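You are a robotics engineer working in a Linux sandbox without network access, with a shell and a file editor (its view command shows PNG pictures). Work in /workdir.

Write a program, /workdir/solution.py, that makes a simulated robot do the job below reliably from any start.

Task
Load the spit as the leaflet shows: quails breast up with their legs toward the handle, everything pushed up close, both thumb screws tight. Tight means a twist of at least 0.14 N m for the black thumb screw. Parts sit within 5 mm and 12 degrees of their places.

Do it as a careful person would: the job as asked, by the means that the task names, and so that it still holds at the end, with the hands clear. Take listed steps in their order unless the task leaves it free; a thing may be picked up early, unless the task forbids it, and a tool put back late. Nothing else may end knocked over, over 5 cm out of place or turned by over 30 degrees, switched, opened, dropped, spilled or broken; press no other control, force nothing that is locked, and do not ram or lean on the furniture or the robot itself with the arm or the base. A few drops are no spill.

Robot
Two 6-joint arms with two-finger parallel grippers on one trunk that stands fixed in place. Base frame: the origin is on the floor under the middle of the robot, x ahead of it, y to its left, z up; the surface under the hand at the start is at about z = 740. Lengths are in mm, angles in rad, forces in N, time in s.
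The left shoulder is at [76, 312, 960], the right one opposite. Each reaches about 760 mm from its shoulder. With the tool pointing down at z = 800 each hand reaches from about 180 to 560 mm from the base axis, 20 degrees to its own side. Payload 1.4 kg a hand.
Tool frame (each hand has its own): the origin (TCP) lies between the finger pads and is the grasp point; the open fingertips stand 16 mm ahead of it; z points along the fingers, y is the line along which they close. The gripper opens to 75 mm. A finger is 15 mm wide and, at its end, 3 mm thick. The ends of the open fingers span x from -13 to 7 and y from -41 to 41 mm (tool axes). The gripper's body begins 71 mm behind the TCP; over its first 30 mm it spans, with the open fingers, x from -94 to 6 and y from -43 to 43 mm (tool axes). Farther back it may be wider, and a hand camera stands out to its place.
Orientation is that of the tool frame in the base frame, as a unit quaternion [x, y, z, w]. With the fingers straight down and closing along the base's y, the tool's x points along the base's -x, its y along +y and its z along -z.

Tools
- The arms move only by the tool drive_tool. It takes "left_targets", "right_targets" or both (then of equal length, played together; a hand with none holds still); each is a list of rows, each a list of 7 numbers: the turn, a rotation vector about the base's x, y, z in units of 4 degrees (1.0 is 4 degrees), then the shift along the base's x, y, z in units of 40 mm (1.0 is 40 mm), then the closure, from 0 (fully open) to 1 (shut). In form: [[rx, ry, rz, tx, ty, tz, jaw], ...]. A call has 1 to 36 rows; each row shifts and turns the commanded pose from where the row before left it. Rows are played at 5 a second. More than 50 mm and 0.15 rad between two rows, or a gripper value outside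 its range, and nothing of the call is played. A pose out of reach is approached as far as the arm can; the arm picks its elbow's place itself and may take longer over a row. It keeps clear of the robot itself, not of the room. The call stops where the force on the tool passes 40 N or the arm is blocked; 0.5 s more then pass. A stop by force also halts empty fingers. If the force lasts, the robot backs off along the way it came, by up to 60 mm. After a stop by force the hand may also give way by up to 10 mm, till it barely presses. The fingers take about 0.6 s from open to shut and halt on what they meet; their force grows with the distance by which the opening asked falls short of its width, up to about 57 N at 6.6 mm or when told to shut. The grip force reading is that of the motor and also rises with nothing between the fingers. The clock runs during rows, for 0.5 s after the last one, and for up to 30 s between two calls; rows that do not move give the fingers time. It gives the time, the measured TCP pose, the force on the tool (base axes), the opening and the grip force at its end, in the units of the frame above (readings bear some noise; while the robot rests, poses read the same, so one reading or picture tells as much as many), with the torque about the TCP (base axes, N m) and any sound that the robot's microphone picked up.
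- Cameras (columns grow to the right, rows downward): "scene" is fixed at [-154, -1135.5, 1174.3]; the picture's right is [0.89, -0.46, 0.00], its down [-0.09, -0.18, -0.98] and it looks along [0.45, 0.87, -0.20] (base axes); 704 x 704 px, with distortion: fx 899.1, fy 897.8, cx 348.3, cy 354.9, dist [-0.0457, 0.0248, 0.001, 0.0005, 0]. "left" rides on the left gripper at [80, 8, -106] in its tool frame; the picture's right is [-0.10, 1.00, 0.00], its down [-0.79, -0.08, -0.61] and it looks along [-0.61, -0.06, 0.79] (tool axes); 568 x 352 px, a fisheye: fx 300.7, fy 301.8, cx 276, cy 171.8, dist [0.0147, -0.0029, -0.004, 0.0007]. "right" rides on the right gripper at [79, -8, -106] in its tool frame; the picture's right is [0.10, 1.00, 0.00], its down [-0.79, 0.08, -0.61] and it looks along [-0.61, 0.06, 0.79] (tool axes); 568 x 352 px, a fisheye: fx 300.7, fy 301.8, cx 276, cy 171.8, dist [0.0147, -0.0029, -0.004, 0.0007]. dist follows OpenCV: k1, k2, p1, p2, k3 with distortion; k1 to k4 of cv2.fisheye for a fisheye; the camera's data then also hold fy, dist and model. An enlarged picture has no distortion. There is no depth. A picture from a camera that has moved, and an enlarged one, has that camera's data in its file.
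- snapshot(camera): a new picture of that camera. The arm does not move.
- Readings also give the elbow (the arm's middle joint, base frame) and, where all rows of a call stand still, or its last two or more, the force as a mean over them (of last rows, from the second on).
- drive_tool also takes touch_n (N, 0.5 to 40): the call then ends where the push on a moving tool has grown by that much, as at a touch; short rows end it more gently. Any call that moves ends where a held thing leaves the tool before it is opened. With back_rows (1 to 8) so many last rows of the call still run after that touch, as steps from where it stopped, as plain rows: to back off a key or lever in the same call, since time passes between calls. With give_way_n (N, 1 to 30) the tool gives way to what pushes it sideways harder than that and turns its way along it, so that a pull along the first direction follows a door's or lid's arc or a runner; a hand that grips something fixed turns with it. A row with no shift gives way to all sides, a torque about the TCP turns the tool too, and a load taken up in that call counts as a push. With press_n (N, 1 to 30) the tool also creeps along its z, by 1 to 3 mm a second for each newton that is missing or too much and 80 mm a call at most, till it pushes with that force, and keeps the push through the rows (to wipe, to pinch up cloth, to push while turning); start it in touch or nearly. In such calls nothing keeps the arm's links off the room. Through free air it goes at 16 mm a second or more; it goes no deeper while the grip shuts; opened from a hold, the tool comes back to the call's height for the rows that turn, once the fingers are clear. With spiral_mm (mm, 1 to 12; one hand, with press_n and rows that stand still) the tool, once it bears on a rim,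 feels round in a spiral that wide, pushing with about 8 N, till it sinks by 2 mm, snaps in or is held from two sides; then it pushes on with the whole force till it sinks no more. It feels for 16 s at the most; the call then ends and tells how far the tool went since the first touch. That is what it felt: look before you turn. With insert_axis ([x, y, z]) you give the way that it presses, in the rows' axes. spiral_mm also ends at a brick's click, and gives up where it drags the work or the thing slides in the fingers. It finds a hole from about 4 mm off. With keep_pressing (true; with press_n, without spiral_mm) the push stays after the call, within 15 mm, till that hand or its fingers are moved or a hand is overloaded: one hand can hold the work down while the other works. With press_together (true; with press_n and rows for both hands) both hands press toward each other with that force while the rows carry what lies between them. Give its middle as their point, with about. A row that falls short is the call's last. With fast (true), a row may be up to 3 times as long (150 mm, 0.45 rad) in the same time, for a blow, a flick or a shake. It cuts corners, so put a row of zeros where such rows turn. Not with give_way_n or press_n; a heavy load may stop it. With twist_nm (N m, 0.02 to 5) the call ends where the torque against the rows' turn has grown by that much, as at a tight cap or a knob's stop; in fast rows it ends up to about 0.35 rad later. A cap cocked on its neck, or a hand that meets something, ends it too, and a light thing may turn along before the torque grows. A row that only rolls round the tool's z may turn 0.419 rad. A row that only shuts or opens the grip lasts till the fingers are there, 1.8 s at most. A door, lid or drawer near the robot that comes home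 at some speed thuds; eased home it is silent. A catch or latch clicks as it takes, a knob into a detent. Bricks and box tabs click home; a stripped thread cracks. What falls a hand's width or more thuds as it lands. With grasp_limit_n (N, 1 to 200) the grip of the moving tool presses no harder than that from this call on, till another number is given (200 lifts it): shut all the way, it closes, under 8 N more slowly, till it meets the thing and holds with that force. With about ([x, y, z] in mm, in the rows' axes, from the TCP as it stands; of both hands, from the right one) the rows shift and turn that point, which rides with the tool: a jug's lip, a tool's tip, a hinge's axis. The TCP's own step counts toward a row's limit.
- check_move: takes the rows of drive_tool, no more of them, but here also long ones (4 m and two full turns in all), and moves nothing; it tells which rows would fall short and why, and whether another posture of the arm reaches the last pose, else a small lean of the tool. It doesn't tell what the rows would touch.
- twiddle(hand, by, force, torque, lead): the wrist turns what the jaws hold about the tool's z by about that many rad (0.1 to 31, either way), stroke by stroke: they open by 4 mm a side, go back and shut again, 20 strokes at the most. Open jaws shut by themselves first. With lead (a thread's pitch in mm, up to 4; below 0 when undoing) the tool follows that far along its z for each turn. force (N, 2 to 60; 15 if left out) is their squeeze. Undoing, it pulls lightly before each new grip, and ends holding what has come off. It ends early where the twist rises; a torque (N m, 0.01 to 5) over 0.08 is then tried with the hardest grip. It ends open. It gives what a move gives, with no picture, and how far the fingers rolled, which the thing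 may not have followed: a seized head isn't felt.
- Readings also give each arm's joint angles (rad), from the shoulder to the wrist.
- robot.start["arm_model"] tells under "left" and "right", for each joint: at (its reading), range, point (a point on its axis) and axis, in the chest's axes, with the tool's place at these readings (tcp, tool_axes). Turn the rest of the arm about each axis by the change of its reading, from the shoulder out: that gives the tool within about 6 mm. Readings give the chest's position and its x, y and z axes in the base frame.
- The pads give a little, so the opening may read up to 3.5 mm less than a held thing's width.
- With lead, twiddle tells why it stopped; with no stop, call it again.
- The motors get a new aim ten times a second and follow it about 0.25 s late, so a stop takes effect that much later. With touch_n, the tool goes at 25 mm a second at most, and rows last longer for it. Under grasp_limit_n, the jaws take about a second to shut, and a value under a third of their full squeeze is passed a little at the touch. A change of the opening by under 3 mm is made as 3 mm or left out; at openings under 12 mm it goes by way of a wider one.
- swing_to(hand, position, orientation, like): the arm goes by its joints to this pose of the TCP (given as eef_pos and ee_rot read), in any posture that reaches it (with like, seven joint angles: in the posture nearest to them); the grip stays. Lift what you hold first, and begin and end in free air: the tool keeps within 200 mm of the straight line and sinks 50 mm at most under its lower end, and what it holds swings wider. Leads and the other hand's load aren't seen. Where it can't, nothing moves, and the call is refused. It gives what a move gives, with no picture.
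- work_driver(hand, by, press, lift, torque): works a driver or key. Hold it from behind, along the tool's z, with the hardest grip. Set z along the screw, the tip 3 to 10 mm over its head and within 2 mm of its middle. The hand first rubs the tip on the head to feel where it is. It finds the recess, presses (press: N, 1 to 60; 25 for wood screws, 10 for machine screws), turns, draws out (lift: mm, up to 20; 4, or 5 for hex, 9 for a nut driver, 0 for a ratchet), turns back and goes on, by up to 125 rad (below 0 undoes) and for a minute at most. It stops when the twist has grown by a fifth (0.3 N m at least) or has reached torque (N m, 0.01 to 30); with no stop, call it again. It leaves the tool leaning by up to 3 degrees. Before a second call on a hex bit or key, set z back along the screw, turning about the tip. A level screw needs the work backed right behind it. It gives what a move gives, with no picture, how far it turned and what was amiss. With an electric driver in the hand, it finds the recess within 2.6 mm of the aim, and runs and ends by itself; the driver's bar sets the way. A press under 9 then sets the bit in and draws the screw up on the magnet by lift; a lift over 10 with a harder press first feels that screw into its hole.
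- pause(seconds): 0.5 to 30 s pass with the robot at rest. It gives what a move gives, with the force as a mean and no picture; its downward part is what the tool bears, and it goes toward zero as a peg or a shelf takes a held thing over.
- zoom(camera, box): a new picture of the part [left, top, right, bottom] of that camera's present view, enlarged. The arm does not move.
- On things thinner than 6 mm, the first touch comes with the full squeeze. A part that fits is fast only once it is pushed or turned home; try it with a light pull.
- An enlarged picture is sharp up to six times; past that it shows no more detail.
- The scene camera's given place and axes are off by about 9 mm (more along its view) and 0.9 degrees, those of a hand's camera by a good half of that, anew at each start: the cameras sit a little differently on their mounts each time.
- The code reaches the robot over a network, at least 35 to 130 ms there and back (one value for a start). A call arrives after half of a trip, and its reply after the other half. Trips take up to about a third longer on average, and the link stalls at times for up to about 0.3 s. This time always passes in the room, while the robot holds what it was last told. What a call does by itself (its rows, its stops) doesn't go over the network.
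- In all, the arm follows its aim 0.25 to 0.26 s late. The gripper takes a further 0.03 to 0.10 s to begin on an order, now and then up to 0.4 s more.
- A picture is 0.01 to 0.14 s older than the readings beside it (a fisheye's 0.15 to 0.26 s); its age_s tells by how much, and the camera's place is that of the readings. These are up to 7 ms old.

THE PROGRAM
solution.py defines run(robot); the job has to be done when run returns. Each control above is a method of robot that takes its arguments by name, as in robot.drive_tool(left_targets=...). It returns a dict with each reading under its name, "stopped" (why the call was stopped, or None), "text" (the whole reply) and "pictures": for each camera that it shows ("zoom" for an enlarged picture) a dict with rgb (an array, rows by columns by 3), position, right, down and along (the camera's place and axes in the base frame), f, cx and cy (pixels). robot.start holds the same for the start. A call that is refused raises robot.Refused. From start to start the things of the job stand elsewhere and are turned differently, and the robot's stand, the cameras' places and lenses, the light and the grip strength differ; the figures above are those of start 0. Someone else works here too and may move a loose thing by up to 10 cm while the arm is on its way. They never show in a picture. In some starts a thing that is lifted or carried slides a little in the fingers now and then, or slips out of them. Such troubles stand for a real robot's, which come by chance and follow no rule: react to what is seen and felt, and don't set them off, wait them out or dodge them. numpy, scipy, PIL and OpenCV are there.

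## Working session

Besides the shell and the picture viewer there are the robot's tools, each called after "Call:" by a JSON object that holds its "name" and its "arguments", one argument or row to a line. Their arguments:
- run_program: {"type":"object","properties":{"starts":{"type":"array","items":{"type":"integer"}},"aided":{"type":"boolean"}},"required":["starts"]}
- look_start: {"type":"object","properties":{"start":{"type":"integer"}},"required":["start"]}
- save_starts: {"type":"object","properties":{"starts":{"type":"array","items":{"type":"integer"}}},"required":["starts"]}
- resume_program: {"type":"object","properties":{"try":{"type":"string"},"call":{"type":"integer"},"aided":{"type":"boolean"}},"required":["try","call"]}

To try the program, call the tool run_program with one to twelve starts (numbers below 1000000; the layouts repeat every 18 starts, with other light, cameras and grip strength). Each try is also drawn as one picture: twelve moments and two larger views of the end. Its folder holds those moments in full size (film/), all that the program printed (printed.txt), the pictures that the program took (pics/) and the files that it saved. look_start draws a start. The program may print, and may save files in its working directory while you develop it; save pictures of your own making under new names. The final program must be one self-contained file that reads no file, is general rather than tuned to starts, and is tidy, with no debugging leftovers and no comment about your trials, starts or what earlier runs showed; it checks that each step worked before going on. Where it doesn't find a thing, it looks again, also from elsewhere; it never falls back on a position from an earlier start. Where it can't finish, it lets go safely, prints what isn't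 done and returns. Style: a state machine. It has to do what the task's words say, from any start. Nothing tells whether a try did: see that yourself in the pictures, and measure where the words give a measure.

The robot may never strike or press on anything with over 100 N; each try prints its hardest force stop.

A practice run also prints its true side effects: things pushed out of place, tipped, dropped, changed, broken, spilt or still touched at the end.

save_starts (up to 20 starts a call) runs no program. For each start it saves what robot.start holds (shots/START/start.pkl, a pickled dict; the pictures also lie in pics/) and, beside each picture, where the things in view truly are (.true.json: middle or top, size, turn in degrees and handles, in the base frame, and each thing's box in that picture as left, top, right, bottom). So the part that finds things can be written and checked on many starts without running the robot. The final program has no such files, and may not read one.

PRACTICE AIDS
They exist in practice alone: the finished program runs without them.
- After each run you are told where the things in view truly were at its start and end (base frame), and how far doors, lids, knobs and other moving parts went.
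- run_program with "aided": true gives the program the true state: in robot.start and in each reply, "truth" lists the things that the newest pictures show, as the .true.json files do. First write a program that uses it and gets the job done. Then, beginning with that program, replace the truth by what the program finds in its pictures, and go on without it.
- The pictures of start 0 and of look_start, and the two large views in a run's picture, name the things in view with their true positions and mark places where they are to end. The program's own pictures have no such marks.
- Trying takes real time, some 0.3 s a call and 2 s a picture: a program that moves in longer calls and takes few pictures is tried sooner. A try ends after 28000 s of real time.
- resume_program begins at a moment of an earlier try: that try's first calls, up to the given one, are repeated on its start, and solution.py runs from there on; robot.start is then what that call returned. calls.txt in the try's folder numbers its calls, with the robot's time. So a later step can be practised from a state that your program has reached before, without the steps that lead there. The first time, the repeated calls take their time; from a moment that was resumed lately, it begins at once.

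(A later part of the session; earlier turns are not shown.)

```bash
cd /workdir && cat src/k_rod.py
```

```text
# ---------------------------------------------------------------------------
# Working along the rod (s: mm from the collar)
# ---------------------------------------------------------------------------
Step = collections.namedtuple("Step", "name seat flip entry")
Step.__doc__ = """entry: how far before its seat a part meets the tines or the quail before it."""
LEAFLET_STEPS = [Step("bearing", 12, UNTURNED, 0), Step("end fork", 35, UNTURNED, 0), Step("quail", 93, UNTURNED, 35),
                 Step("double fork", 147, UNTURNED, 20), Step("quail", 201, UNTURNED, 35),
                 Step("double fork", 255, UNTURNED, 20), Step("quail", 309, UNTURNED, 35),
                 Step("end fork", 367, HALF_TURN, 20), Step("handle", 430, UNTURNED, 0)]
QUAIL_REAR_WALLS, QUAIL_SAG, QUAIL_MIDDLE = 29.0, 1.5, 4.5 * EZ
TIPPED, WEDGED = 0.2, 0.49  # Off the rod's middle a quail rolls until its slot wedges on the rod.


def poor_view(arm, tool):
    """How badly a hand at a pose in a quail's frame sees how the quail lies across the rod."""
    look = -unit((tool @ arm.mount)[:3, 3])[0]
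    return 4 * max(look - 0.63, 0) + 2 * max(-look - 0.25, 0) + 4 * max(abs(np.arctan2(tool[1, 2], -tool[2, 2])) - 0.87, 0)


def unsteady(tool):
    """How readily a quail pivots in a hand at a pose in its frame: least if the hand leans only to the side."""
    return 4 * abs(tool[0, 2]) + 0.3 * (abs(tool[1, 2]) < 0.1)


class Loader(Finder):
    """Threading parts onto the rod and pushing them home."""

    def __init__(self, robot):
        super().__init__(robot)
        self.loaded = []

    @property
    def along(self):
        return self.rod.T[:3, 0]

    def slot(self, s, aside=0.0, height=0.0):
        return self.rod.T @ pose(None, (s, aside, height))

    def on_rod(self, T):
        return inverse(self.rod.T) @ T

    def station(self, T):
        return self.on_rod(T)[0, 3]

    def roll(self, T):
        return np.arcsin(self.on_rod(T)[2, 1])

    def across_sight(self, eye):
        return unit(np.cross(eye - self.rod.place, self.along))

    def rod_error(self, view, s, covers):
        """How far across the line of sight a view shows the rod from its known place."""
        stations = np.arange(max(s - 130, 2), min(s + 130, self.length - POINT_LENGTH), 1.5)
        across, shifts = self.across_sight(view.eye), np.arange(-22, 23) * 0.25
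        eye, scores, lines = apply(inverse(self.rod.T), view.eye), -0.004 * shifts ** 2 - 9 * (np.abs(shifts) > 4), 0
        for corner in square(0, 4, 4):
            points = apply(self.rod.T, stations[:, None] * EX + corner)
            keep = view.shows(view.project(points), 4) & ((eye * corner).max() > 20)
            for thing in covers:
                keep[keep] = ~thing.hides(points[keep], view.eye, 1.5)
            if keep.sum() >= 7:
                pixels = view.project(points[keep, None] + shifts[:, None] * across)
                normals = unit(view.project(points[keep] + self.along) - view.project(points[keep]))[:, ::-1] * [1, -1]
                slopes = sample(view.slopes(max(0.9, 0.3 * view.scale(points[keep].mean(0)))), pixels)
                strength = norm(np.einsum("nskc,nk->nsc", slopes.reshape(*pixels.shape, 3), normals))
                crest = strength / np.maximum(cv2.dilate(strength, np.ones((1, 7), np.uint8)), 1e-6)
                scores += (crest ** 2 * strength ** 2 / (strength ** 2 + FAINT_EDGE ** 2)).mean(0)
                lines += 1
        return across * shifts[scores.argmax()] * (lines > 1 and scores.max() > 0.45 * lines)

    def fit_handle(self, s, views, reach):
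        """The handle hides the rod, by which views are set right; so it is fitted to each view by itself."""
        nearest = self.seat(LEAFLET_STEPS[-1]) - 5
        guesses = [self.slot(station) for station in np.arange(max(s - reach, nearest), max(s, nearest) + reach, 4)]
        fits = [search(HANDLE, guesses, grid([2, 5, 0], 1.0) @ [self.along, self.across_sight(view.eye), EZ], [view],
                       (0.05, 0.02, 0.05, 3, 2, 2), len(guesses), view_slack=0.05) for view in views]
        stations = [self.station(T) for T, _ in fits]
        return self.slot(max(np.mean(stations), max(stations) - 2.5)), min(found for _, found in fits) - 0.1

    def fit_on_rod(self, name, T, views, reach):
        """The pose of a part on the rod, up to reach mm along it from T, and the share of its edges that were found."""
        if name == "handle":
            return self.fit_handle(self.station(T), views, reach)
        seen, axes, yaws = self.on_rod(T), self.rod.T[:3, :3].T, [pose(turn(yaw * EZ)) for yaw in (0, -0.07, 0.07)]
        if name != "quail":
            flip = max((a @ b for a in (UNTURNED, HALF_TURN) for b in QUARTER_ROLLS), key=lambda T: np.trace(T.T @ seen))
            return locate(name, [self.slot(seen[0, 3]) @ yaw @ flip for yaw in yaws], grid([reach, 0, 0], 1.0) @ axes, views,
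                          (0.1, 0.02, 0.07, 4, 0.5, 0.5))
        near, far, fits = self.roll(T) + np.array([0, -0.2, 0.2]), np.array([0, -WEDGED, WEDGED]), []
        for rolls in (near, far) if len(views) == 1 else (np.r_[near, far],):
            if not any(found > 0.46 for _, found in fits):
                guesses = [self.slot(seen[0, 3], -10 * roll, -QUAIL_SAG) @ yaw @ rolled(roll) for roll in rolls for yaw in yaws]
                fits.append(locate(name, guesses, grid([reach, 9, 3], 1.4) @ axes, views, (0.15, 0.025, 0.1, 5, 5, 4.5)))
        return max(fits, key=lambda fit: fit[1] + 0.05 * (fit is fits[0]))

    def against_rod(self, arm, T, view):
        """The held part's pose T, corrected by how far the view shows the rod from its known place."""
        return shifted(T, -self.rod_error(view, self.station(T), self.loaded + [Thing("", arm.held.shape, T)]))

    def sight(self, arm):
        """Measures where the held quail is on the rod, and takes that into the grasp if it is seen well."""
        view = self.view_of_hold(arm)
        T, found = self.fit_on_rod("quail", arm.held_pose, [view], 22)
        if found > 0.42:
            T, inward = self.against_rod(arm, T, view), np.cross(self.along, self.across_sight(view.eye))
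            T = turned(T, (np.clip(self.roll(T), -WEDGED, WEDGED) - self.roll(T)) * self.along, apply(T, QUAIL_MIDDLE))
            T = shifted(T, inward * (inward @ difference(arm.held_pose, T)[3:]))  # One view tells little of depth,
            sag, slant = 0.8 * QUAIL_SAG * (abs(self.roll(T)) < TIPPED), inward @ T[:3, 2]  # but the rod is in the slot.
            miss = apply(inverse(T), self.slot(self.station(T))[:3, 3])[2] - sag
            arm.grasp = inverse(shifted(T, inward * miss * slant / max(slant ** 2, 0.4))) @ arm.tool

    def seat(self, step):
        """Where the next part comes to a stop, going by the part before it or, for the handle, by the rod's point."""
        if step.name == "handle":
            return step.seat + self.length - ROD_LENGTH
        return step.seat + (self.station(self.loaded[-1].T) - LEAFLET_STEPS[len(self.loaded) - 1].seat if self.loaded else 0)

    def anchor(self, arm):
        """Takes into the grasp that the rod runs through the middle of the held part."""
        T = arm.held_pose
        arm.grasp = inverse(pose(T[:3, :3], self.slot(self.station(T))[:3, 3])) @ arm.tool

    def stops(self, step):
        """Where a part waits before the point, and where it is safely on the rod."""
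        lead = -apply(step.flip, kind_of(step.name).shape.corners)[:, 0].min()
        return self.length + lead + 22, max(self.length - 32, step.seat)

    def can_pass(self, arm, tool, width, name, margin=0.09):
        """Whether a hand at work on the rod reaches a pose, can draw back from it, and clears what lies on the table."""
        ignored = [thing for thing in self.world.things if thing.low[2] > TABLE + 40 or thing is arm.held or
                   (name == "handle" and thing.name in PARTS)]
        return all(arm.reach(backed(tool, back), margin) is not None for back in (0, 25)) and \
            self.world.gap(hand_at(tool, width + 8), ignored, 5.0) > 2.5

    def rod_mounts(self, step):
        kind, mounts = kind_of(step.name), []
        waiting, safe = self.stops(step)
        for arm, option in itertools.product(self.arms, kind.mounts):
            if all(self.can_pass(arm, self.slot(s) @ option.T, option.width, step.name, 0.1)
                   for s in np.linspace(waiting, safe - 8, 4)):
                cost = option.cost + unsteady(option.T) * (step.name == "quail")
                mounts += [Mount(arm, option._replace(T=inverse(flip) @ option.T, cost=cost), flip)
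                           for flip in (step.flip @ alike for alike in kind.alike)]
        return mounts

    def off_rod(self, T):
        return norm(self.on_rod(T)[1:3, 3])

    def work_in(self, arm, step, flip, s):
        """With the rod's point in the held part: rolls it, a little more each time, until the square section goes in."""
        rolls = (0, 0.14, -0.14, 0.3, -0.3, 0.55, 0.78, -0.78, -0.55)
        for roll in rolls[:{"quail": 1, "bearing": None}.get(step.name, 5)]:
            grasp = inverse(flip) @ rolled(roll) @ flip @ arm.grasp
            start = self.slot(s, *self.on_rod(arm.held_pose)[1:3, 3] * 0.7) @ flip @ grasp
            if self.can_pass(arm, start, arm.width, step.name, 0.04):
                arm.glide(start, 8)
                if arm.slide(start, -self.along, 17, 9, 9) > 13:
                    arm.grasp = grasp
                    return True
        return False

    def thread(self, arm, step, flip):
        """Brings the held part over the rod's point."""
        waiting, safe = self.stops(step)
        mouth = self.length + kind_of(step.name).half
        self.go(arm, self.slot(waiting) @ flip @ arm.grasp)
        for lift in (0, -2, 2):
            arm.glide_toward(self.slot(mouth + 9) @ flip @ arm.grasp, 12)
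            view = self.check_hold(arm)
            arm.grasp = inverse(self.against_rod(arm, arm.held_pose, view)) @ arm.tool
            start = self.slot(mouth + 5, 0, lift) @ flip @ arm.grasp
            arm.glide_toward(start, 5)
            arm.settle(start, 1.3, 4, [self.along])
            got = arm.slide(start, -self.along, 32, 4, 11)
            if got > 14 and self.off_rod(arm.held_pose) < 7 and (got > 28 or self.work_in(arm, step, flip, mouth - 12)):
                arm.slide(self.slot(mouth - 27) @ flip @ arm.grasp, -self.along, mouth - 27 - safe, 9, 25)
                if self.station(arm.held_pose) < safe + 8 and self.off_rod(arm.held_pose) < 8:
                    return
            arm.slide(arm.tool, self.along, waiting - 10 - self.station(arm.held_pose), 6, 25)
            arm.glide_toward(self.slot(waiting - 10) @ flip @ arm.grasp)
        if step.name in ("bearing", "handle"):  # Its square bore may lie the other way.
            arm.grasp = rolled(np.pi / 4) @ arm.grasp
        raise Trouble("the %s does not go onto the rod" % step.name)

    def farthest(self, arm, option, width, name, s, goal):
        """How far toward the goal an arm can take a grip, given in the rod's frame."""
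        while s > goal and self.can_pass(arm, self.slot(max(s - 4, goal)) @ option, width, name):
            s -= 4
        return max(s, goal)

    def least_roll(self, arm, s, roll, grasp, width):
        """The roll to which a hand can bring a quail on the rod back toward level."""
        return next((share * roll for share in (0, 0.25, 0.5, 0.7)
                     if self.can_pass(arm, self.slot(s) @ rolled(share * roll) @ grasp, width, "quail", 0.06)), roll)

    def best_reach(self, thing, options, s, goal, back=0.0, roll=0.0):
        """The arm and the grip that get a part farthest toward the goal, and how far that is.

        The grip must also do for drawing the part back by so many mm, and for undoing a roll."""
        skip, ranked = [self.rod, thing] + self.loaded, []
        for arm, option in itertools.product(self.arms, options):
            cost, grasp = grip_cost(self.world, arm, self.slot(s), option, skip), rolled(-roll) @ option.T
            left = self.least_roll(arm, s, roll, grasp, option.width) if roll and np.isfinite(cost) else 0.0
            tool = rolled(left) @ grasp
            if np.isfinite(cost) and abs(left) <= 0.8 * abs(roll) and \
                    (not back or self.can_pass(arm, self.slot(s + back) @ tool, option.width, thing.name)):
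                end = self.farthest(arm, tool, option.width, thing.name, s, goal)
                if self.world.gap(hand_at(self.slot(end) @ tool, option.width + 8), skip, 3.0) > 2 and \
                        (roll or end <= max(s - 8, goal)):
                    cost += 0.04 * (end - goal) + (end > goal) + poor_view(arm, tool) * (thing.name == "quail")
                    ranked.append((cost + 6 * abs(left), len(ranked), arm, option, end))
        if not ranked:
            raise Trouble("no hand reaches the %s on the rod" % thing.name)
        return min(ranked)[2:]

    def regrip(self, thing, step, flip, back=0.0):
        """Takes hold of a part that is on the rod; returns the arm."""
        s, options = self.station(thing.T), kind_of(step.name).mounts
        if step.name != "quail":
            arm, option, _ = self.best_reach(thing, options, s, min(s, step.seat - 6), back)
            thing.put(self.slot(s) @ flip)
            self.take(arm, thing, option._replace(T=inverse(flip) @ option.T, spare=18 if s > step.seat + 22 else 9), look=False)
            arm.grasp = inverse(flip) @ option.T
            return arm
        roll = self.roll(thing.T) * (abs(self.roll(thing.T)) > TIPPED)
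        options = options + [option._replace(T=rolled(roll) @ option.T) for option in options if roll]
        arm, option, _ = self.best_reach(thing, options, s, min(s, step.seat - 6), back, roll)
        tool = shifted(self.slot(0) @ option.T, apply(thing.T, QUAIL_MIDDLE) - apply(self.rod.T, QUAIL_MIDDLE))
        self.take(arm, thing, option._replace(T=inverse(thing.T) @ tool, spare=18))
        self.sight(arm)
        self.roll_back(arm)
        return arm

    def roll_back(self, arm):
        """Rolls a held quail that has tipped back toward level, as far as the hand can, and onto the rod's middle."""
        s, roll = self.station(arm.held_pose), self.roll(arm.held_pose)
        if abs(roll) > 0.5 * TIPPED:
            arm.glide_toward(self.slot(s) @ rolled(self.least_roll(arm, s, roll, arm.grasp, arm.width)) @ arm.grasp, 10)
            self.sight(arm)

    def carry(self, arm, step, flip):
        """Takes the held part along the rod; tells whether this hand can go on to its seat."""
        soft, s = step.name == "quail", self.station(arm.held_pose)
        if soft:
            flip = rolled(self.least_roll(arm, s, self.roll(arm.held_pose), arm.grasp, arm.width))
        else:
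            self.anchor(arm)
        end = self.farthest(arm, flip @ arm.grasp, arm.width, step.name, s, step.seat - 6)
        stop = max(end, self.seat(step) + (step.entry + 8 if step.entry else -6 if step.name == "handle" else 16))
        if s > stop + 3:
            arm.slide(self.slot(s, 0, -QUAIL_SAG * soft) @ flip @ arm.grasp, -self.along, s - stop, 6, free=s - step.seat)
        if soft:
            self.roll_back(arm)
            end = self.farthest(arm, arm.grasp, arm.width, step.name, stop, step.seat - 6)
            if abs(self.roll(arm.held_pose)) > TIPPED or (s > stop + 30 and poor_view(arm, arm.grasp) > 0.4):
                return False
        return end <= step.seat + (-2 if soft else 6) and self.station(arm.held_pose) < stop + 10

    def draw_back(self, arm, step, flip):
        """Draws the held part clear of the part before it."""
        if step.name != "quail":
            self.anchor(arm)
        arm.slide(arm.tool, self.along, self.seat(step) + step.entry + 12 - self.station(arm.held_pose), 5, 12)

    def tines_aside(self, distance):
        """How far to the side the last part loaded points, at a distance behind its middle."""
        T = self.on_rod(self.loaded[-1].T)
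        return T[1, 3] * (self.loaded[-1].name == "quail") + distance * T[1, 0] / T[0, 0]

    def spike(self, arm, step, offsets):
        """Pushes the held quail onto the tines and up to its seat, feeling for them at some offsets to the side."""
        first = self.seat(step) + step.entry + 6
        if self.station(arm.held_pose) > first - 16:
            for offset in offsets:
                aim = self.slot(first, self.tines_aside(44) + offset, -QUAIL_SAG)
                arm.glide(aim @ arm.grasp, 6)
                self.sight(arm)
                arm.settle(aim @ arm.grasp, 0.9, 4, [self.along, EZ])
                if arm.slide(aim @ arm.grasp, -self.along, 22, 3, 11) > 18:
                    arm.grasp = pose(None, 0.5 * offset * EY) @ arm.grasp
                    break
            else:
                return False
        s = self.station(arm.held_pose)
        arm.slide(self.slot(s, 0, -QUAIL_SAG) @ arm.grasp, -self.along, s - step.seat + 8, 4, 12)
        return True

    def stab(self, arm, step, flip, offsets):
        """Pushes the held fork's tines into the quail before it, as far as the finger between them allows."""
        first = self.seat(step) + step.entry + 6
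        for offset in offsets:
            pointing = pose(turn(-np.clip((self.tines_aside(QUAIL_REAR_WALLS) + offset) / 42, -0.12, 0.12) * EZ - 0.015 * EY))
            aim = self.slot(first) @ pointing @ flip
            self.anchor(arm)
            arm.glide(aim @ arm.grasp, 6)
            self.anchor(arm)
            arm.settle(aim @ arm.grasp, 0.9, 4, self.rod.T[:3, :3].T)
            self.anchor(arm)
            if arm.slide(aim @ arm.grasp, -self.along, step.entry - 1, 3, 10) > step.entry - 6:
                return True
        return False

    def leave_on_rod(self, arm, seated):
        """Lets go of a part on the rod. A quail tips unless it is first set down on the rod's middle."""
        soft = arm.held.name == "quail"
        if soft:
            arm.glide_toward(shifted(arm.tool, -2.5 * EZ), 3, load=np.r_[np.zeros(5), -1.0])
            if not seated:
                self.sight(arm)
            s, _, height = self.on_rod(arm.held_pose)[:3, 3]
            roll = self.least_roll(arm, s, self.roll(arm.held_pose), arm.grasp, arm.width)
            goal = self.slot(s, -0.8 * arm.tool[:3, 2] @ self.rod.T[:3, 1], height) @ rolled(roll) @ arm.grasp
            if norm(difference(goal, arm.tool)[3:]) > 1.8:
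                arm.glide_toward(shifted(goal, 2 * EZ), 4)
            arm.settle(goal, 1.2, 3, [self.along])
        self.let_go(arm, 22 if soft else 6 if seated else 10)

    def push_home(self, thing, step, flip, force):
        """Pushes a part along the rod with the tips of the shut fingers until it stops."""
        for _ in range(3):
            s = self.station(thing.T) + 8
            arm, option, end = self.best_reach(thing, fingertips(step.name), s, step.seat - 9)
            start = self.slot(s) @ option.T
            self.use(arm, 0)
            self.go(arm, backed(start, 25))
            arm.glide(start, 8)
            arm.settle(start, 1.5, 3, [self.along])
            got = arm.slide(start, -self.along, s - end, force, 12, free=s - step.seat - 3)
            thing.put(self.slot(s - got) @ flip)
            arm.withdraw(7 * self.along - 4 * arm.tool[:3, 2])
            arm.withdraw(-25 * arm.tool[:3, 2])
            if got < s - end - 3 or end < step.seat - 4:
                return

    def measure_on_rod(self, things, reach=22):
        """Looks at neighbouring parts on the rod; the last of them may be reach mm from where it is thought to be."""
        ends = [self.station(things[0].T) - kind_of(things[0].name).half,
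                self.station(things[-1].T) + kind_of(things[-1].name).half]
        middle, size = self.slot(np.mean(ends))[:3, 3], ends[1] - ends[0] + 45 + 2 * reach
        covers = list(dict.fromkeys(self.loaded + things))
        views = self.close_views(middle, size, 2, covers + [self.rod], wishes=[unit(self.rod.T[:3, 1] - 1.1 * EZ), -EZ])
        for view in views:
            view.T = shifted(view.T, -self.rod_error(view, np.mean(ends), covers))
        for thing in things[::-1]:
            self.world.screen(views, thing.place, view_size(thing) / 2, [thing] + [self.rod] * (thing.name == "quail"))
            T, found = self.fit_on_rod(thing.name, thing.T, views, reach if thing is things[-1] else 14)
            if found > kind_of(thing.name).sure + 0.05 * (thing.name == "quail"):
                thing.put(T)
            elif len(things) == 1:
                raise Missing("the %s is not seen on the rod" % thing.name)
            elif thing is things[-1]:
                self.measure_on_rod([thing], reach)

    def seek_on_rod(self, thing, step, flip):
        """Looks for a part along the free length of the rod, first where it is thought to be."""
        thought, s = thing.T, self.station(thing.T)
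        others = [other for other in np.arange(step.seat + 25, self.length + 25, 65) if abs(other - s) > 12]
        for station in [s] + sorted(others, key=lambda other: abs(other - s)):
            thing.put(self.slot(station) @ flip)
            with contextlib.suppress(Missing):
                return self.measure_on_rod([thing], 36)
        thing.put(thought)
        raise Missing("the %s is not on the rod" % thing.name)

    def sits_level(self, thing):
        T = self.on_rod(thing.T)
        return thing.name != "quail" or (abs(self.roll(thing.T)) < TIPPED and abs(T[1, 3]) < 3.8 and abs(T[1, 0]) < 0.14)
```

```bash
cd /workdir && cat src/j_scan.py
```

```text
# ---------------------------------------------------------------------------
# Finding things: a map of the table made from many wide views
# ---------------------------------------------------------------------------
class Map:
    """The table from above. tint: brightness, red against green and green against blue, all against the table's."""
    STEP, CORNER, SIZE = 2.0, np.array([180.0, -720.0]), (350, 720)

    def __init__(self, views, border=None):
        self.views = views
        self.places = self.CORNER + self.STEP * np.stack(np.indices(self.SIZE), -1)
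        points = np.dstack([self.places, np.full(self.SIZE, TABLE + 8)])
        layers = np.full((*self.SIZE, 4, len(views)), 255, np.uint8)
        for k, view in enumerate(views):
            near = norm(points - view.eye) < 600
            pixels = np.full((*self.SIZE, 2), -1.0)
            pixels[near] = view.project(points[near])
            edges = norm(view.slopes(1.0))
            edges = cv2.GaussianBlur(np.clip(edges - 2.5 * np.median(edges), 0, 0.08), (0, 0), 2.5)
            shown = view.shows(pixels)
            layers[shown, :, k] = sample(np.dstack([view.rgb, 2500 * edges]), pixels)[shown].round()
        layers.sort(kind="stable")
        count = (layers[..., 3:, :] < 255).sum(-1, keepdims=True)
        known = count[..., 0, 0] >= 2
        middle = np.take_along_axis(layers, np.maximum(count - 1, 0) // 2, -1)[..., 0].astype(np.float32)
        tint, central = tint_of(middle[..., :3]), known & (np.abs(self.places - (480, 0)) < (120, 500)).all(-1)
        self.tint = (tint - np.median(tint[central if border is None else known], axis=0)) * known[..., None]
        self.edges = np.minimum(middle[..., 3] / 100, 1) * known
        self.border = self.table_border(known) if border is None else border
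        self.open = self.footprint([self.border[:, 0]], 12)
        self.edges *= cv2.erode(self.open, np.ones((25, 25), np.uint8), borderValue=0)

    def table_border(self, known):
        plain = known & (self.edges < 0.2) & (self.tint[..., 1:].sum(-1) < 0.27) & (self.tint[..., 0] > -0.55)
        labels = cv2.connectedComponents(cv2.erode(plain.astype(np.uint8), np.ones((7, 7), np.uint8)))[1]
        return cv2.convexHull(self.places[labels == np.bincount(labels[labels > 0]).argmax()].astype(np.float32))

    def footprint(self, outlines, grow=0.0, corner=CORNER, size=SIZE, filled=True):
        mask = np.zeros(size, np.uint8)
        for outline in outlines:
            hull = cv2.convexHull(np.rint((outline[:, 1::-1] - corner[::-1]) / self.STEP).astype(np.int32))
            cv2.fillConvexPoly(mask, hull, int(filled))
            cv2.polylines(mask, [hull], True, 1, 1 + int(2 * grow / self.STEP))
        return mask.astype(np.float32)

    def likeness(self, tint, spread):
        """Where the map has about a tint, near edges."""
        return np.exp(-0.5 * norm((self.tint - tint) / spread) ** 2) * np.minimum(8 * cv2.blur(self.edges, (21, 21)), 1)

    def strike_out(self, thing):
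        """Takes a thing out of the search; of one that parts may lie on, only its edge."""
        if thing.name == "leaflet":
            self.open *= 1 - self.footprint([apply(thing.T, [(-210, 0, 0), (210, 0, 0), (290, 400, 0), (-290, 400, 0)])], 10)
        elif thing.name in ("stand", "holder", "tray"):
            self.edges *= 1 - self.footprint([apply(thing.T, thing.shape.pieces[0])], 9, filled=False)
        elif thing.low[2] < TABLE + 25:
            self.open *= 1 - self.footprint([apply(thing.T, piece) for piece in thing.shape.pieces], 8)

    def spots(self, score, pieces, yaws, contrast=1.0, least=0.1, apart=30):
        """Yields level poses at which the pieces cover much of a score and their surroundings little, best first."""
        half = int((max(norm(piece[:, :2]).max() for piece in pieces) + 14) / self.STEP)
        window = np.full(2, -half * self.STEP), (2 * half + 1,) * 2
        best, which = np.zeros(self.SIZE, np.float32), np.zeros(self.SIZE)
        for yaw in yaws:
            inner, outer = (self.footprint([piece @ turn(yaw * EZ).T for piece in pieces], grow, *window) for grow in (0, 12))
            kernel = inner / inner.sum() - contrast * (outer - inner) / (outer - inner).sum()
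            response = cv2.filter2D(score.astype(np.float32), -1, kernel, borderType=cv2.BORDER_CONSTANT)
            best, which = np.maximum(best, response), np.where(response > best, yaw, which)
        while (best * self.open).max() > least:
            peak = np.unravel_index((best * self.open).argmax(), self.SIZE)
            best[norm(self.places - self.places[peak]) < apart] = 0
            yield pose(turn(which[peak] * EZ), np.r_[self.places[peak], TABLE])

    def spots_of(self, name):
        """Yields the likely places of a part that has a colour of its own; without a name, of anything with edges."""
        if name in ("quail", "handle"):
            return self.spots(self.likeness(*TINTS[name]), kind_of(name).shape.pieces, HALF_CIRCLE[::5], 0.7, 0.12, 40)
        score, contrast = (self.likeness(*TINTS[name]), 0.7) if name else (self.edges * self.open, 0.4)
        return self.spots(score, upright(lathe([(0, 12)])), [0.0], contrast, 0.12, 22)

    def views_at(self, point, count):
        """The nearest views that show a point."""
        return sorted((view for view in self.views if view.shows(view.project(point[None]), 12)[0]),
                      key=lambda view: norm(view.eye - point))[:count]


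TINTS = {"stand": ((-0.69, -0.21, 0.02), (0.25, 0.08, 0.08)), "holder": ((0, -0.43, -0.25), (0.3, 0.15, 0.12)),
         "bearing": ((-0.3, 0.16, 0.56), (0.35, 0.12, 0.2)), "handle": ((-0.34, 0.26, 0.21), (0.25, 0.09, 0.09)),
         "quail": ((0.1, 0.1, 0.035), (0.2, 0.035, 0.04)), "screw": ((-0.9, 0, 0), (0.35, 0.09, 0.09))}
HALF_CIRCLE = np.arange(60) * np.pi / 60
TO_THE_RIGHT = np.arange(-12, 13) * 0.04 - np.pi / 2


def find_stand(chart):
    for spot in chart.spots(chart.likeness(*TINTS["stand"]), STAND.pieces[:1], TO_THE_RIGHT[9:16]):
        T, found = search(STAND, swung(shifted(spot, ROD_HEIGHT * EZ), EZ, np.arange(-3, 4) * 0.04), grid([30, 14, 16]),
                          chart.views_at(spot[:3, 3], 10), (0.02, 0.02, 0.05, 8, 8, 8), spans=(5, 4, 3, 2))
        if found > 0.35:
            return T
    raise Missing("the stand is not seen")


def find_furniture(chart, rod):
    """The leaflet, the holder and the tray, as far as they are in view."""
    brightness = cv2.blur(chart.tint[..., 0], (5, 15))
    brightening = np.clip((np.roll(brightness, -11, 0) - np.roll(brightness, 11, 0)) / 0.25, 0, 1) * chart.edges
    things = []
    for name, shape, height, score, pieces, yaws in (
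            ("leaflet", LEAFLET, 0, brightening * (chart.places[..., 0] > rod.place[0] - 40),
             [block((-210, -1, 0), (210, 1, 0)).reshape(-1, 3)], TO_THE_RIGHT),
            ("holder", HOLDER, 9, chart.likeness(*TINTS["holder"]), HOLDER.pieces, HALF_CIRCLE),
            ("tray", TRAY, 7, chart.edges, TRAY.pieces[1:], HALF_CIRCLE)):
        for spot in itertools.islice(chart.spots(score * chart.open, pieces, yaws, 0.2, 0.5), 1):
            T, _ = search(shape, swung(shifted(spot, height * EZ), EZ, (0, -0.025, 0.025)), grid([12, 12, 0]),
                          chart.views_at(spot[:3, 3], 14), (0.005, 0.005, 0.04, 8, 8, 1.5), 1, spans=(5, 4, 3, 2))
            things.append(Thing(name, shape, T))
            chart.strike_out(things[-1])
    return things


def levelling(points):
    """The move of the frame that brings points, which lie on the table, to the table's height."""
    middle = np.mean(points, 0)
    rows, heights = np.c_[np.ones(len(points)), (points - middle)[:, :2]], points[:, 2] - TABLE
    plane = np.array([np.median(heights), 0, 0])
    for scale in (6, 3, 2, 2):
        weighted = rows.T / (1 + ((heights - rows @ plane) / scale) ** 2) ** 2
        plane = np.linalg.solve(weighted @ rows + np.diag([0, 1, 1]) / 0.012 ** 2, weighted @ heights)
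    return shifted(turned(np.eye(4), np.array([-plane[2], plane[1], 0]), middle), -plane[0] * EZ)


PARTS = collections.Counter({"quail": 3, "handle": 1, "bearing": 1, "screw": 2, "end fork": 2, "double fork": 2})


class Finder(Hands):
    """Finding the spit and its parts."""

    def __init__(self, robot):
        super().__init__(robot)
        self.rod = self.length = None

    def move_frame(self, move, views=()):
        for view in views:
            view.T = move @ view.T
        for thing in self.world.things[1:]:
            thing.put(move @ thing.T)
        for arm in self.arms:
            arm.base = move @ arm.base

    def look_round(self):
        """Calibrates the arms and finds the stand; returns the views."""
        self.world, self.rod = World(), None
        for arm in self.arms:
            arm.regain_aim()
        shots = survey(self.arms)
        calibrate(self.arms, shots)
        views = [shot[3] for shot in shots]
        T = find_stand(Map(views))
        self.rod = Thing("rod", ROD, T)
        self.world.things += [Thing("stand", STAND, T), self.rod]
        self.move_frame(levelling(apply(T, [-ROD_HEIGHT * EZ])), views)
        return views

    def level(self):
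        """Sets the frame level with the table that the parts lie on."""
        feet = [thing.place - (kind_of(thing.name).rests[0][2, 3] + 4 * (thing.name == "quail")) * EZ
                for thing in self.world.named(*PARTS)]
        self.move_frame(levelling(np.array(feet + [self.rod.place - ROD_HEIGHT * EZ])))

    def look_again(self):
        """Looks over the whole table for the parts that are not where they were thought to be."""
        for arm in self.arms:
            self.use(arm, FULL_OPENING)
        for arm in self.arms:
            self.world.travel(arm, SURVEY_JOINTS[0])
        self.take_stock(self.chart_table([shot[3] for shot in survey(self.arms)]))
        self.upset.update(self.lacking())

    def look_near(self, place):
        """Looks round a place for the parts that are not where they were thought to be."""
        arm, point, views = self.nearest_arm(place), np.r_[place[:2], TABLE + 15], []
        self.use(arm, FULL_OPENING)
        for _ in range(5):
            self.world.travel(arm, self.world.viewpoint(arm, point, (), [unit(point - view.eye) for view in views], 240))
            views.append(arm.snapshot())
        chart = self.chart(views, self.world.border)
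        chart.open *= norm(chart.places - place[:2]) < 170
        self.take_stock(chart, trusting=True)
        self.upset.update(self.lacking())

    def chart(self, views, border=None):
        tall = [thing for thing in self.world.things[1:] if thing.high[2] > TABLE + 75 and thing.name != "leaflet"]
        for view in views:
            view.cover(tall, TABLE + 25)
        return Map(views, border)

    def chart_table(self, views):
        """Maps the whole table and places the furniture on it."""
        chart, world = self.chart(views), self.world
        world.border = chart.border
        world.things = [thing for thing in world.things if thing.name not in ("leaflet", "holder", "tray")]
        world.things += find_furniture(chart, self.rod)
        return chart

    def take_stock(self, chart, trusting=False):
        """Forgets the parts that have gone from their places, and finds those that are lacking.

        If trusting, a clear fit to the map's views will do for a part with a colour of its own.
        Any other find is checked from close by."""
        world, doubtful = self.world, []
        for thing in self.on_table():
            near = world.screen(chart.views_at(thing.place, 7), thing.place, 50, [thing])
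            if len(near) > 3 and locate_lying(thing.name, [thing.T], grid([4, 4, 0]), near, False)[1] < 0.28:
                world.things.remove(thing)
        for thing in world.things[1:]:
            chart.strike_out(thing)
        holes = [holder.T @ pose(None, x * EX) for holder in world.named("holder") for x in (-28, 28)]
        for name in ("quail", "handle", "bearing", "screw", None):
            spots = itertools.islice(chart.spots_of(name), PARTS[name] + 2 if name else 12)
            for spot in itertools.chain(holes * (name == "screw"), spots):
                names = [lacking for lacking in self.lacking() if name in (lacking, None)]
                near = chart.views_at(spot[:3, 3], 7)
                if names and len(near) > 2:
                    found, thing = self.identify(spot[:3, 3], names, near, 1)
                    if found > 0.45:
                        chart.strike_out(thing)
                    if trusting and name and found > 0.48 + 0.06 * (name == "screw"):
                        world.things.append(thing)
                    else:
                        doubtful.append((found + 0.1 * bool(name), thing.place if found > 0.4 else spot[:3, 3]))
        tried = []
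        for _, place in sorted(doubtful, key=lambda entry: -entry[0]):
            place, names = np.r_[place[:2], TABLE], self.lacking()
            known = tried + [thing.place for thing in self.on_table()]
            if names and len(tried) < 3 + 2 * len(names) + len(known) * trusting and \
                    all(norm((place - other)[:2]) > 24 for other in known):
                tried.append(place)
                names = sorted(set(names + FORKS * any(name in FORKS for name in names)))
                with contextlib.suppress(Trouble):
                    views = self.close_views(place + 16 * EZ, 150, 3)
                    found, thing = self.identify(place, names, views, 2)
                    if is_there(thing, found, views):
                        world.things.append(thing)

    def on_table(self):
        return [thing for thing in self.world.named(*PARTS) if thing.low[2] < TABLE + 25]

    def lacking(self):
        return list(PARTS - collections.Counter(thing.name for thing in self.world.things))

    def identify(self, spot, names, views, oddest):
        """The named part that fits best near a spot and is not known yet, after the share of its edges found."""
        fits = []
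        for name in names:
            found, T = fit_at_spot(name, spot, self.world.screen(views, spot, 70), min(self.upset[name], oddest))
            thing = Thing(name, kind_of(name).shape, T)
            new = all(norm(thing.place - other.place) > 15 for other in self.on_table())
            free = thing.low[2] > TABLE - 11 and self.world.gap([thing], self.world.named("holder"), 1.0) > -8
            fits.append((found * (new and free), thing))
        return max(fits, key=lambda entry: entry[0])

    def measure_rod(self):
        stand, = self.world.named("stand")
        ends = []
        for arm, shape, s, size, reach in ((self.arms[0], COLLAR, 0, 110, [8, 8, 6]),
                                           (self.arms[1], ROD_END, ROD_LENGTH, 130, [26, 14, 8])):
            guess = self.rod.T @ pose(None, s * EX)
            for sure in (0.35, 0.32, 0.28):
                views = self.close_views(apply(guess, (-15 if s else 10, 0, 0)), size, 3, [self.rod], arm)
                T, found = search(shape, [guess], grid(reach), views, (0.02, 0.01, 0.03, 8, 8, 8))
                if found > sure:
                    break
            else:
                raise Trouble("the rod is not seen clearly")
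            ends.append(T[:3, 3])
        along = unit(ends[1] - ends[0])
        self.length = norm(ends[1] - ends[0])
        self.rod.put(pose(axes_from(np.cross(EZ, along), np.cross(along, np.cross(EZ, along))), ends[0]))
        stand.put(self.rod.T)
```

```bash
cd /workdir && grep -n -E "gauge|  rod |rod_error|TROUBLE|CHECK" runs/058_start117/log.txt | cut -c1-220; ls runs/058_start117 | head -80; sed -n 135,165p runs/057_start117/calls.txt | cut -c1-150; cat mp.py
```

```text
35: 140 CHECK gauge (136s) call 140 t 214.6
36: 140 STATE gauge bearing
37: 149   gauge fit 0.52
38: 159   gauge fit 0.82
39: 159   rod [535.6 140.5 820.0] x[-0.0 -57.3 0.1] z[0.0 0.1 57.3] 445.9392511250319
40: 160 CHECK clear (27s) call 160 t 251.9
45: 176 TROUBLE Trouble the fingers did not get hold of the double fork ['clear', 'transfer', 'lift', 'take', 'failure']
46: 176 CHECK recover (39s) call 176 t 297.2
49: 190 CHECK clear (17s) call 190 t 322.3
56: 220 TROUBLE Missing the double fork is not where it was ['_run_module_as_main', '_run_code', '<module>', 'clear', 'transfer', 'observe']
58: 227 CHECK clear (73s) call 227 t 405.7
63: 242 TROUBLE Trouble the fingers did not get hold of the double fork ['clear', 'transfer', 'lift', 'take', 'failure']
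64: 242 CHECK recover (38s) call 242 t 446.3
67: 257 CHECK clear (21s) call 257 t 477.6
74: 287 TROUBLE Missing the double fork is not where it was ['_run_module_as_main', '_run_code', '<module>', 'clear', 'transfer', 'observe']
76: 294 CHECK clear (77s) call 294 t 565.0
81: 310 TROUBLE Trouble the fingers did not get hold of the double fork ['clear', 'transfer', 'lift', 'take', 'failure']
82: 310 CHECK recover (39s) call 310 t 605.3
85: 325 CHECK clear (19s) call 325 t 634.5
90: 341 TROUBLE Trouble the fingers did not get hold of the double fork ['clear', 'transfer', 'lift', 'take', 'failure']
91: 341 CHECK recover (43s) call 341 t 676.7
94: 354 CHECK clear (16s) call 354 t 699.5
99: 370 TROUBLE Trouble the fingers did not get hold of the double fork ['clear', 'transfer', 'lift', 'take', 'failure']
100: 370 CHECK recover (52s) call 370 t 755.9
103: 383 CHECK clear (20s) call 383 t 784.7
108: 400 TROUBLE Trouble the fingers did not get hold of the double fork ['clear', 'transfer', 'lift', 'take', 'failure']
109: 400 CHECK recover (48s) call 400 t 835.1
112: 414 CHECK clear (22s) call 414 t 865.0
114: 414 CHECK fetch (5s) call 414 t 865.0
122: 437 CHECK mount (34s) call 437 t 910.4
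125: 441   rod_error [0.0 0.0 0.0]
128: 451 CHECK advance (28s) call 451 t 930.8
calls.txt
f0101_fit_at_spot_do.pkl
f0101_fit_at_spot_en.pkl
f0111_fit_at_spot.jpg
f0111_fit_at_spot_do.pkl
f0111_fit_at_spot_en.pkl
f0120_fit_at_spot.jpg
f0120_fit_at_spot_do.pkl
f0120_fit_at_spot_en.pkl
f0130_fit_at_spot.jpg
f0130_fit_at_spot_do.pkl
f0130_fit_at_spot_en.pkl
f0130_is_there.jpg
f0130_is_there_do.pkl
f0139_fit_at_spot.jpg
f0139_fit_at_spot_do.pkl
f0139_fit_at_spot_en.pkl
f0149_gauge.jpg
f0159_gauge.jpg
f0167_observe.jpg
f0167_observe_do.pkl
f0171_last_look.jpg
f0171_last_look_do.pkl
f0189_observe.jpg
f0189_observe_do.pkl
f0196_observe.jpg
f0196_observe_do.pkl
f0200_last_look.jpg
f0200_last_look_do.pkl
f0220_fit_at_spot_do.pkl
f0220_observe.jpg
f0220_observe_do.pkl
f0226_observe.jpg
f0226_observe_do.pkl
f0233_observe.jpg
f0233_observe_do.pkl
f0238_last_look.jpg
f0238_last_look_do.pkl
f0256_observe.jpg
f0256_observe_do.pkl
f0263_observe.jpg
f0263_observe_do.pkl
f0267_last_look.jpg
f0267_last_look_do.pkl
f0287_fit_at_spot_do.pkl
f0287_observe.jpg
f0287_observe_do.pkl
f0293_observe.jpg
f0293_observe_do.pkl
f0300_observe.jpg
f0300_observe_do.pkl
f0304_last_look.jpg
f0304_last_look_do.pkl
f0324_observe.jpg
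f0324_observe_do.pkl
f0331_observe.jpg
f0331_observe_do.pkl
f0335_last_look.jpg
f0335_last_look_do.pkl
f0353_observe.jpg
f0353_observe_do.pkl
f0361_observe.jpg
f0361_observe_do.pkl
f0366_last_look.jpg
f0366_last_look_do.pkl
f0382_observe.jpg
f0382_observe_do.pkl
f0390_observe.jpg
f0390_observe_do.pkl
f0395_last_look.jpg
f0395_last_look_do.pkl
f0413_observe.jpg
f0413_observe_do.pkl
f0422_observe.jpg
f0422_observe_be.pkl
f0427_last_look.jpg
f0427_last_look_be.pkl
f0436_check_hold.jpg
f0436_check_hold_be.pkl
f0441_check_hold.jpg
135 210.7 s pause
136 210.8 s zoom
137 213.6 s drive_tool
138 214.7 s pause
139 214.7 s zoom
140 218.4 s drive_tool
141 219.4 s pause
142 219.5 s zoom
143 224.7 s drive_tool
144 225.8 s pause
145 225.8 s zoom
146 228.7 s drive_tool
147 229.7 s pause
148 229.8 s zoom
149 234.4 s drive_tool
150 238.0 s drive_tool
151 239.1 s pause
152 239.1 s zoom
153 242.6 s drive_tool
154 243.6 s pause
155 243.6 s zoom
156 250.5 s drive_tool
157 251.6 s pause
158 251.6 s zoom
159 257.6 s drive_tool
160 261.1 s drive_tool
161 262.1 s pause
162 262.1 s zoom
163 265.7 s drive_tool
164 266.7 s pause
165 266.7 s zoom
import cv2,sys,glob,os,numpy as np
def raw(run):
    folder='/workdir/runs/'+run
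    pics=sorted(glob.glob(folder+'/pics/*.png'),key=lambda f:int(os.path.basename(f).split('_')[0])); pics=[f for f in pics if not os.path.basename(f).startswith('000')]
    calls=[int(l.split()[0]) for l in open(folder+'/calls.txt') if 'zoom' in l or 'snapshot' in l]; return dict(zip(calls[::-1],pics[::-1]))
if __name__=='__main__':
    ims=[]; S=int(os.environ.get('S',450))
    for a in sys.argv[1:]:
        run,*calls=a.split(':'); m=raw(run)
        for c in calls:
            c=max(k for k in m if k<=int(c)); im=cv2.imread(m[c]); h,w=im.shape[:2]
            if w>1.2*h: im=im[:,(w-h)//2:(w+h)//2]
            t=cv2.resize(im,(S,S),interpolation=cv2.INTER_AREA); cv2.putText(t,f'{run[-3:]} {c}',(5,20),0,.6,(0,255,255),2); ims.append(t)
    n=min(len(ims),int(os.environ.get('N',4))); ims+=[ims[0]*0]*(-len(ims)%n)
    cv2.imwrite('/workdir/v/a.png',np.vstack([np.hstack(ims[i:i+n]) for i in range(0,len(ims),n)]))
```

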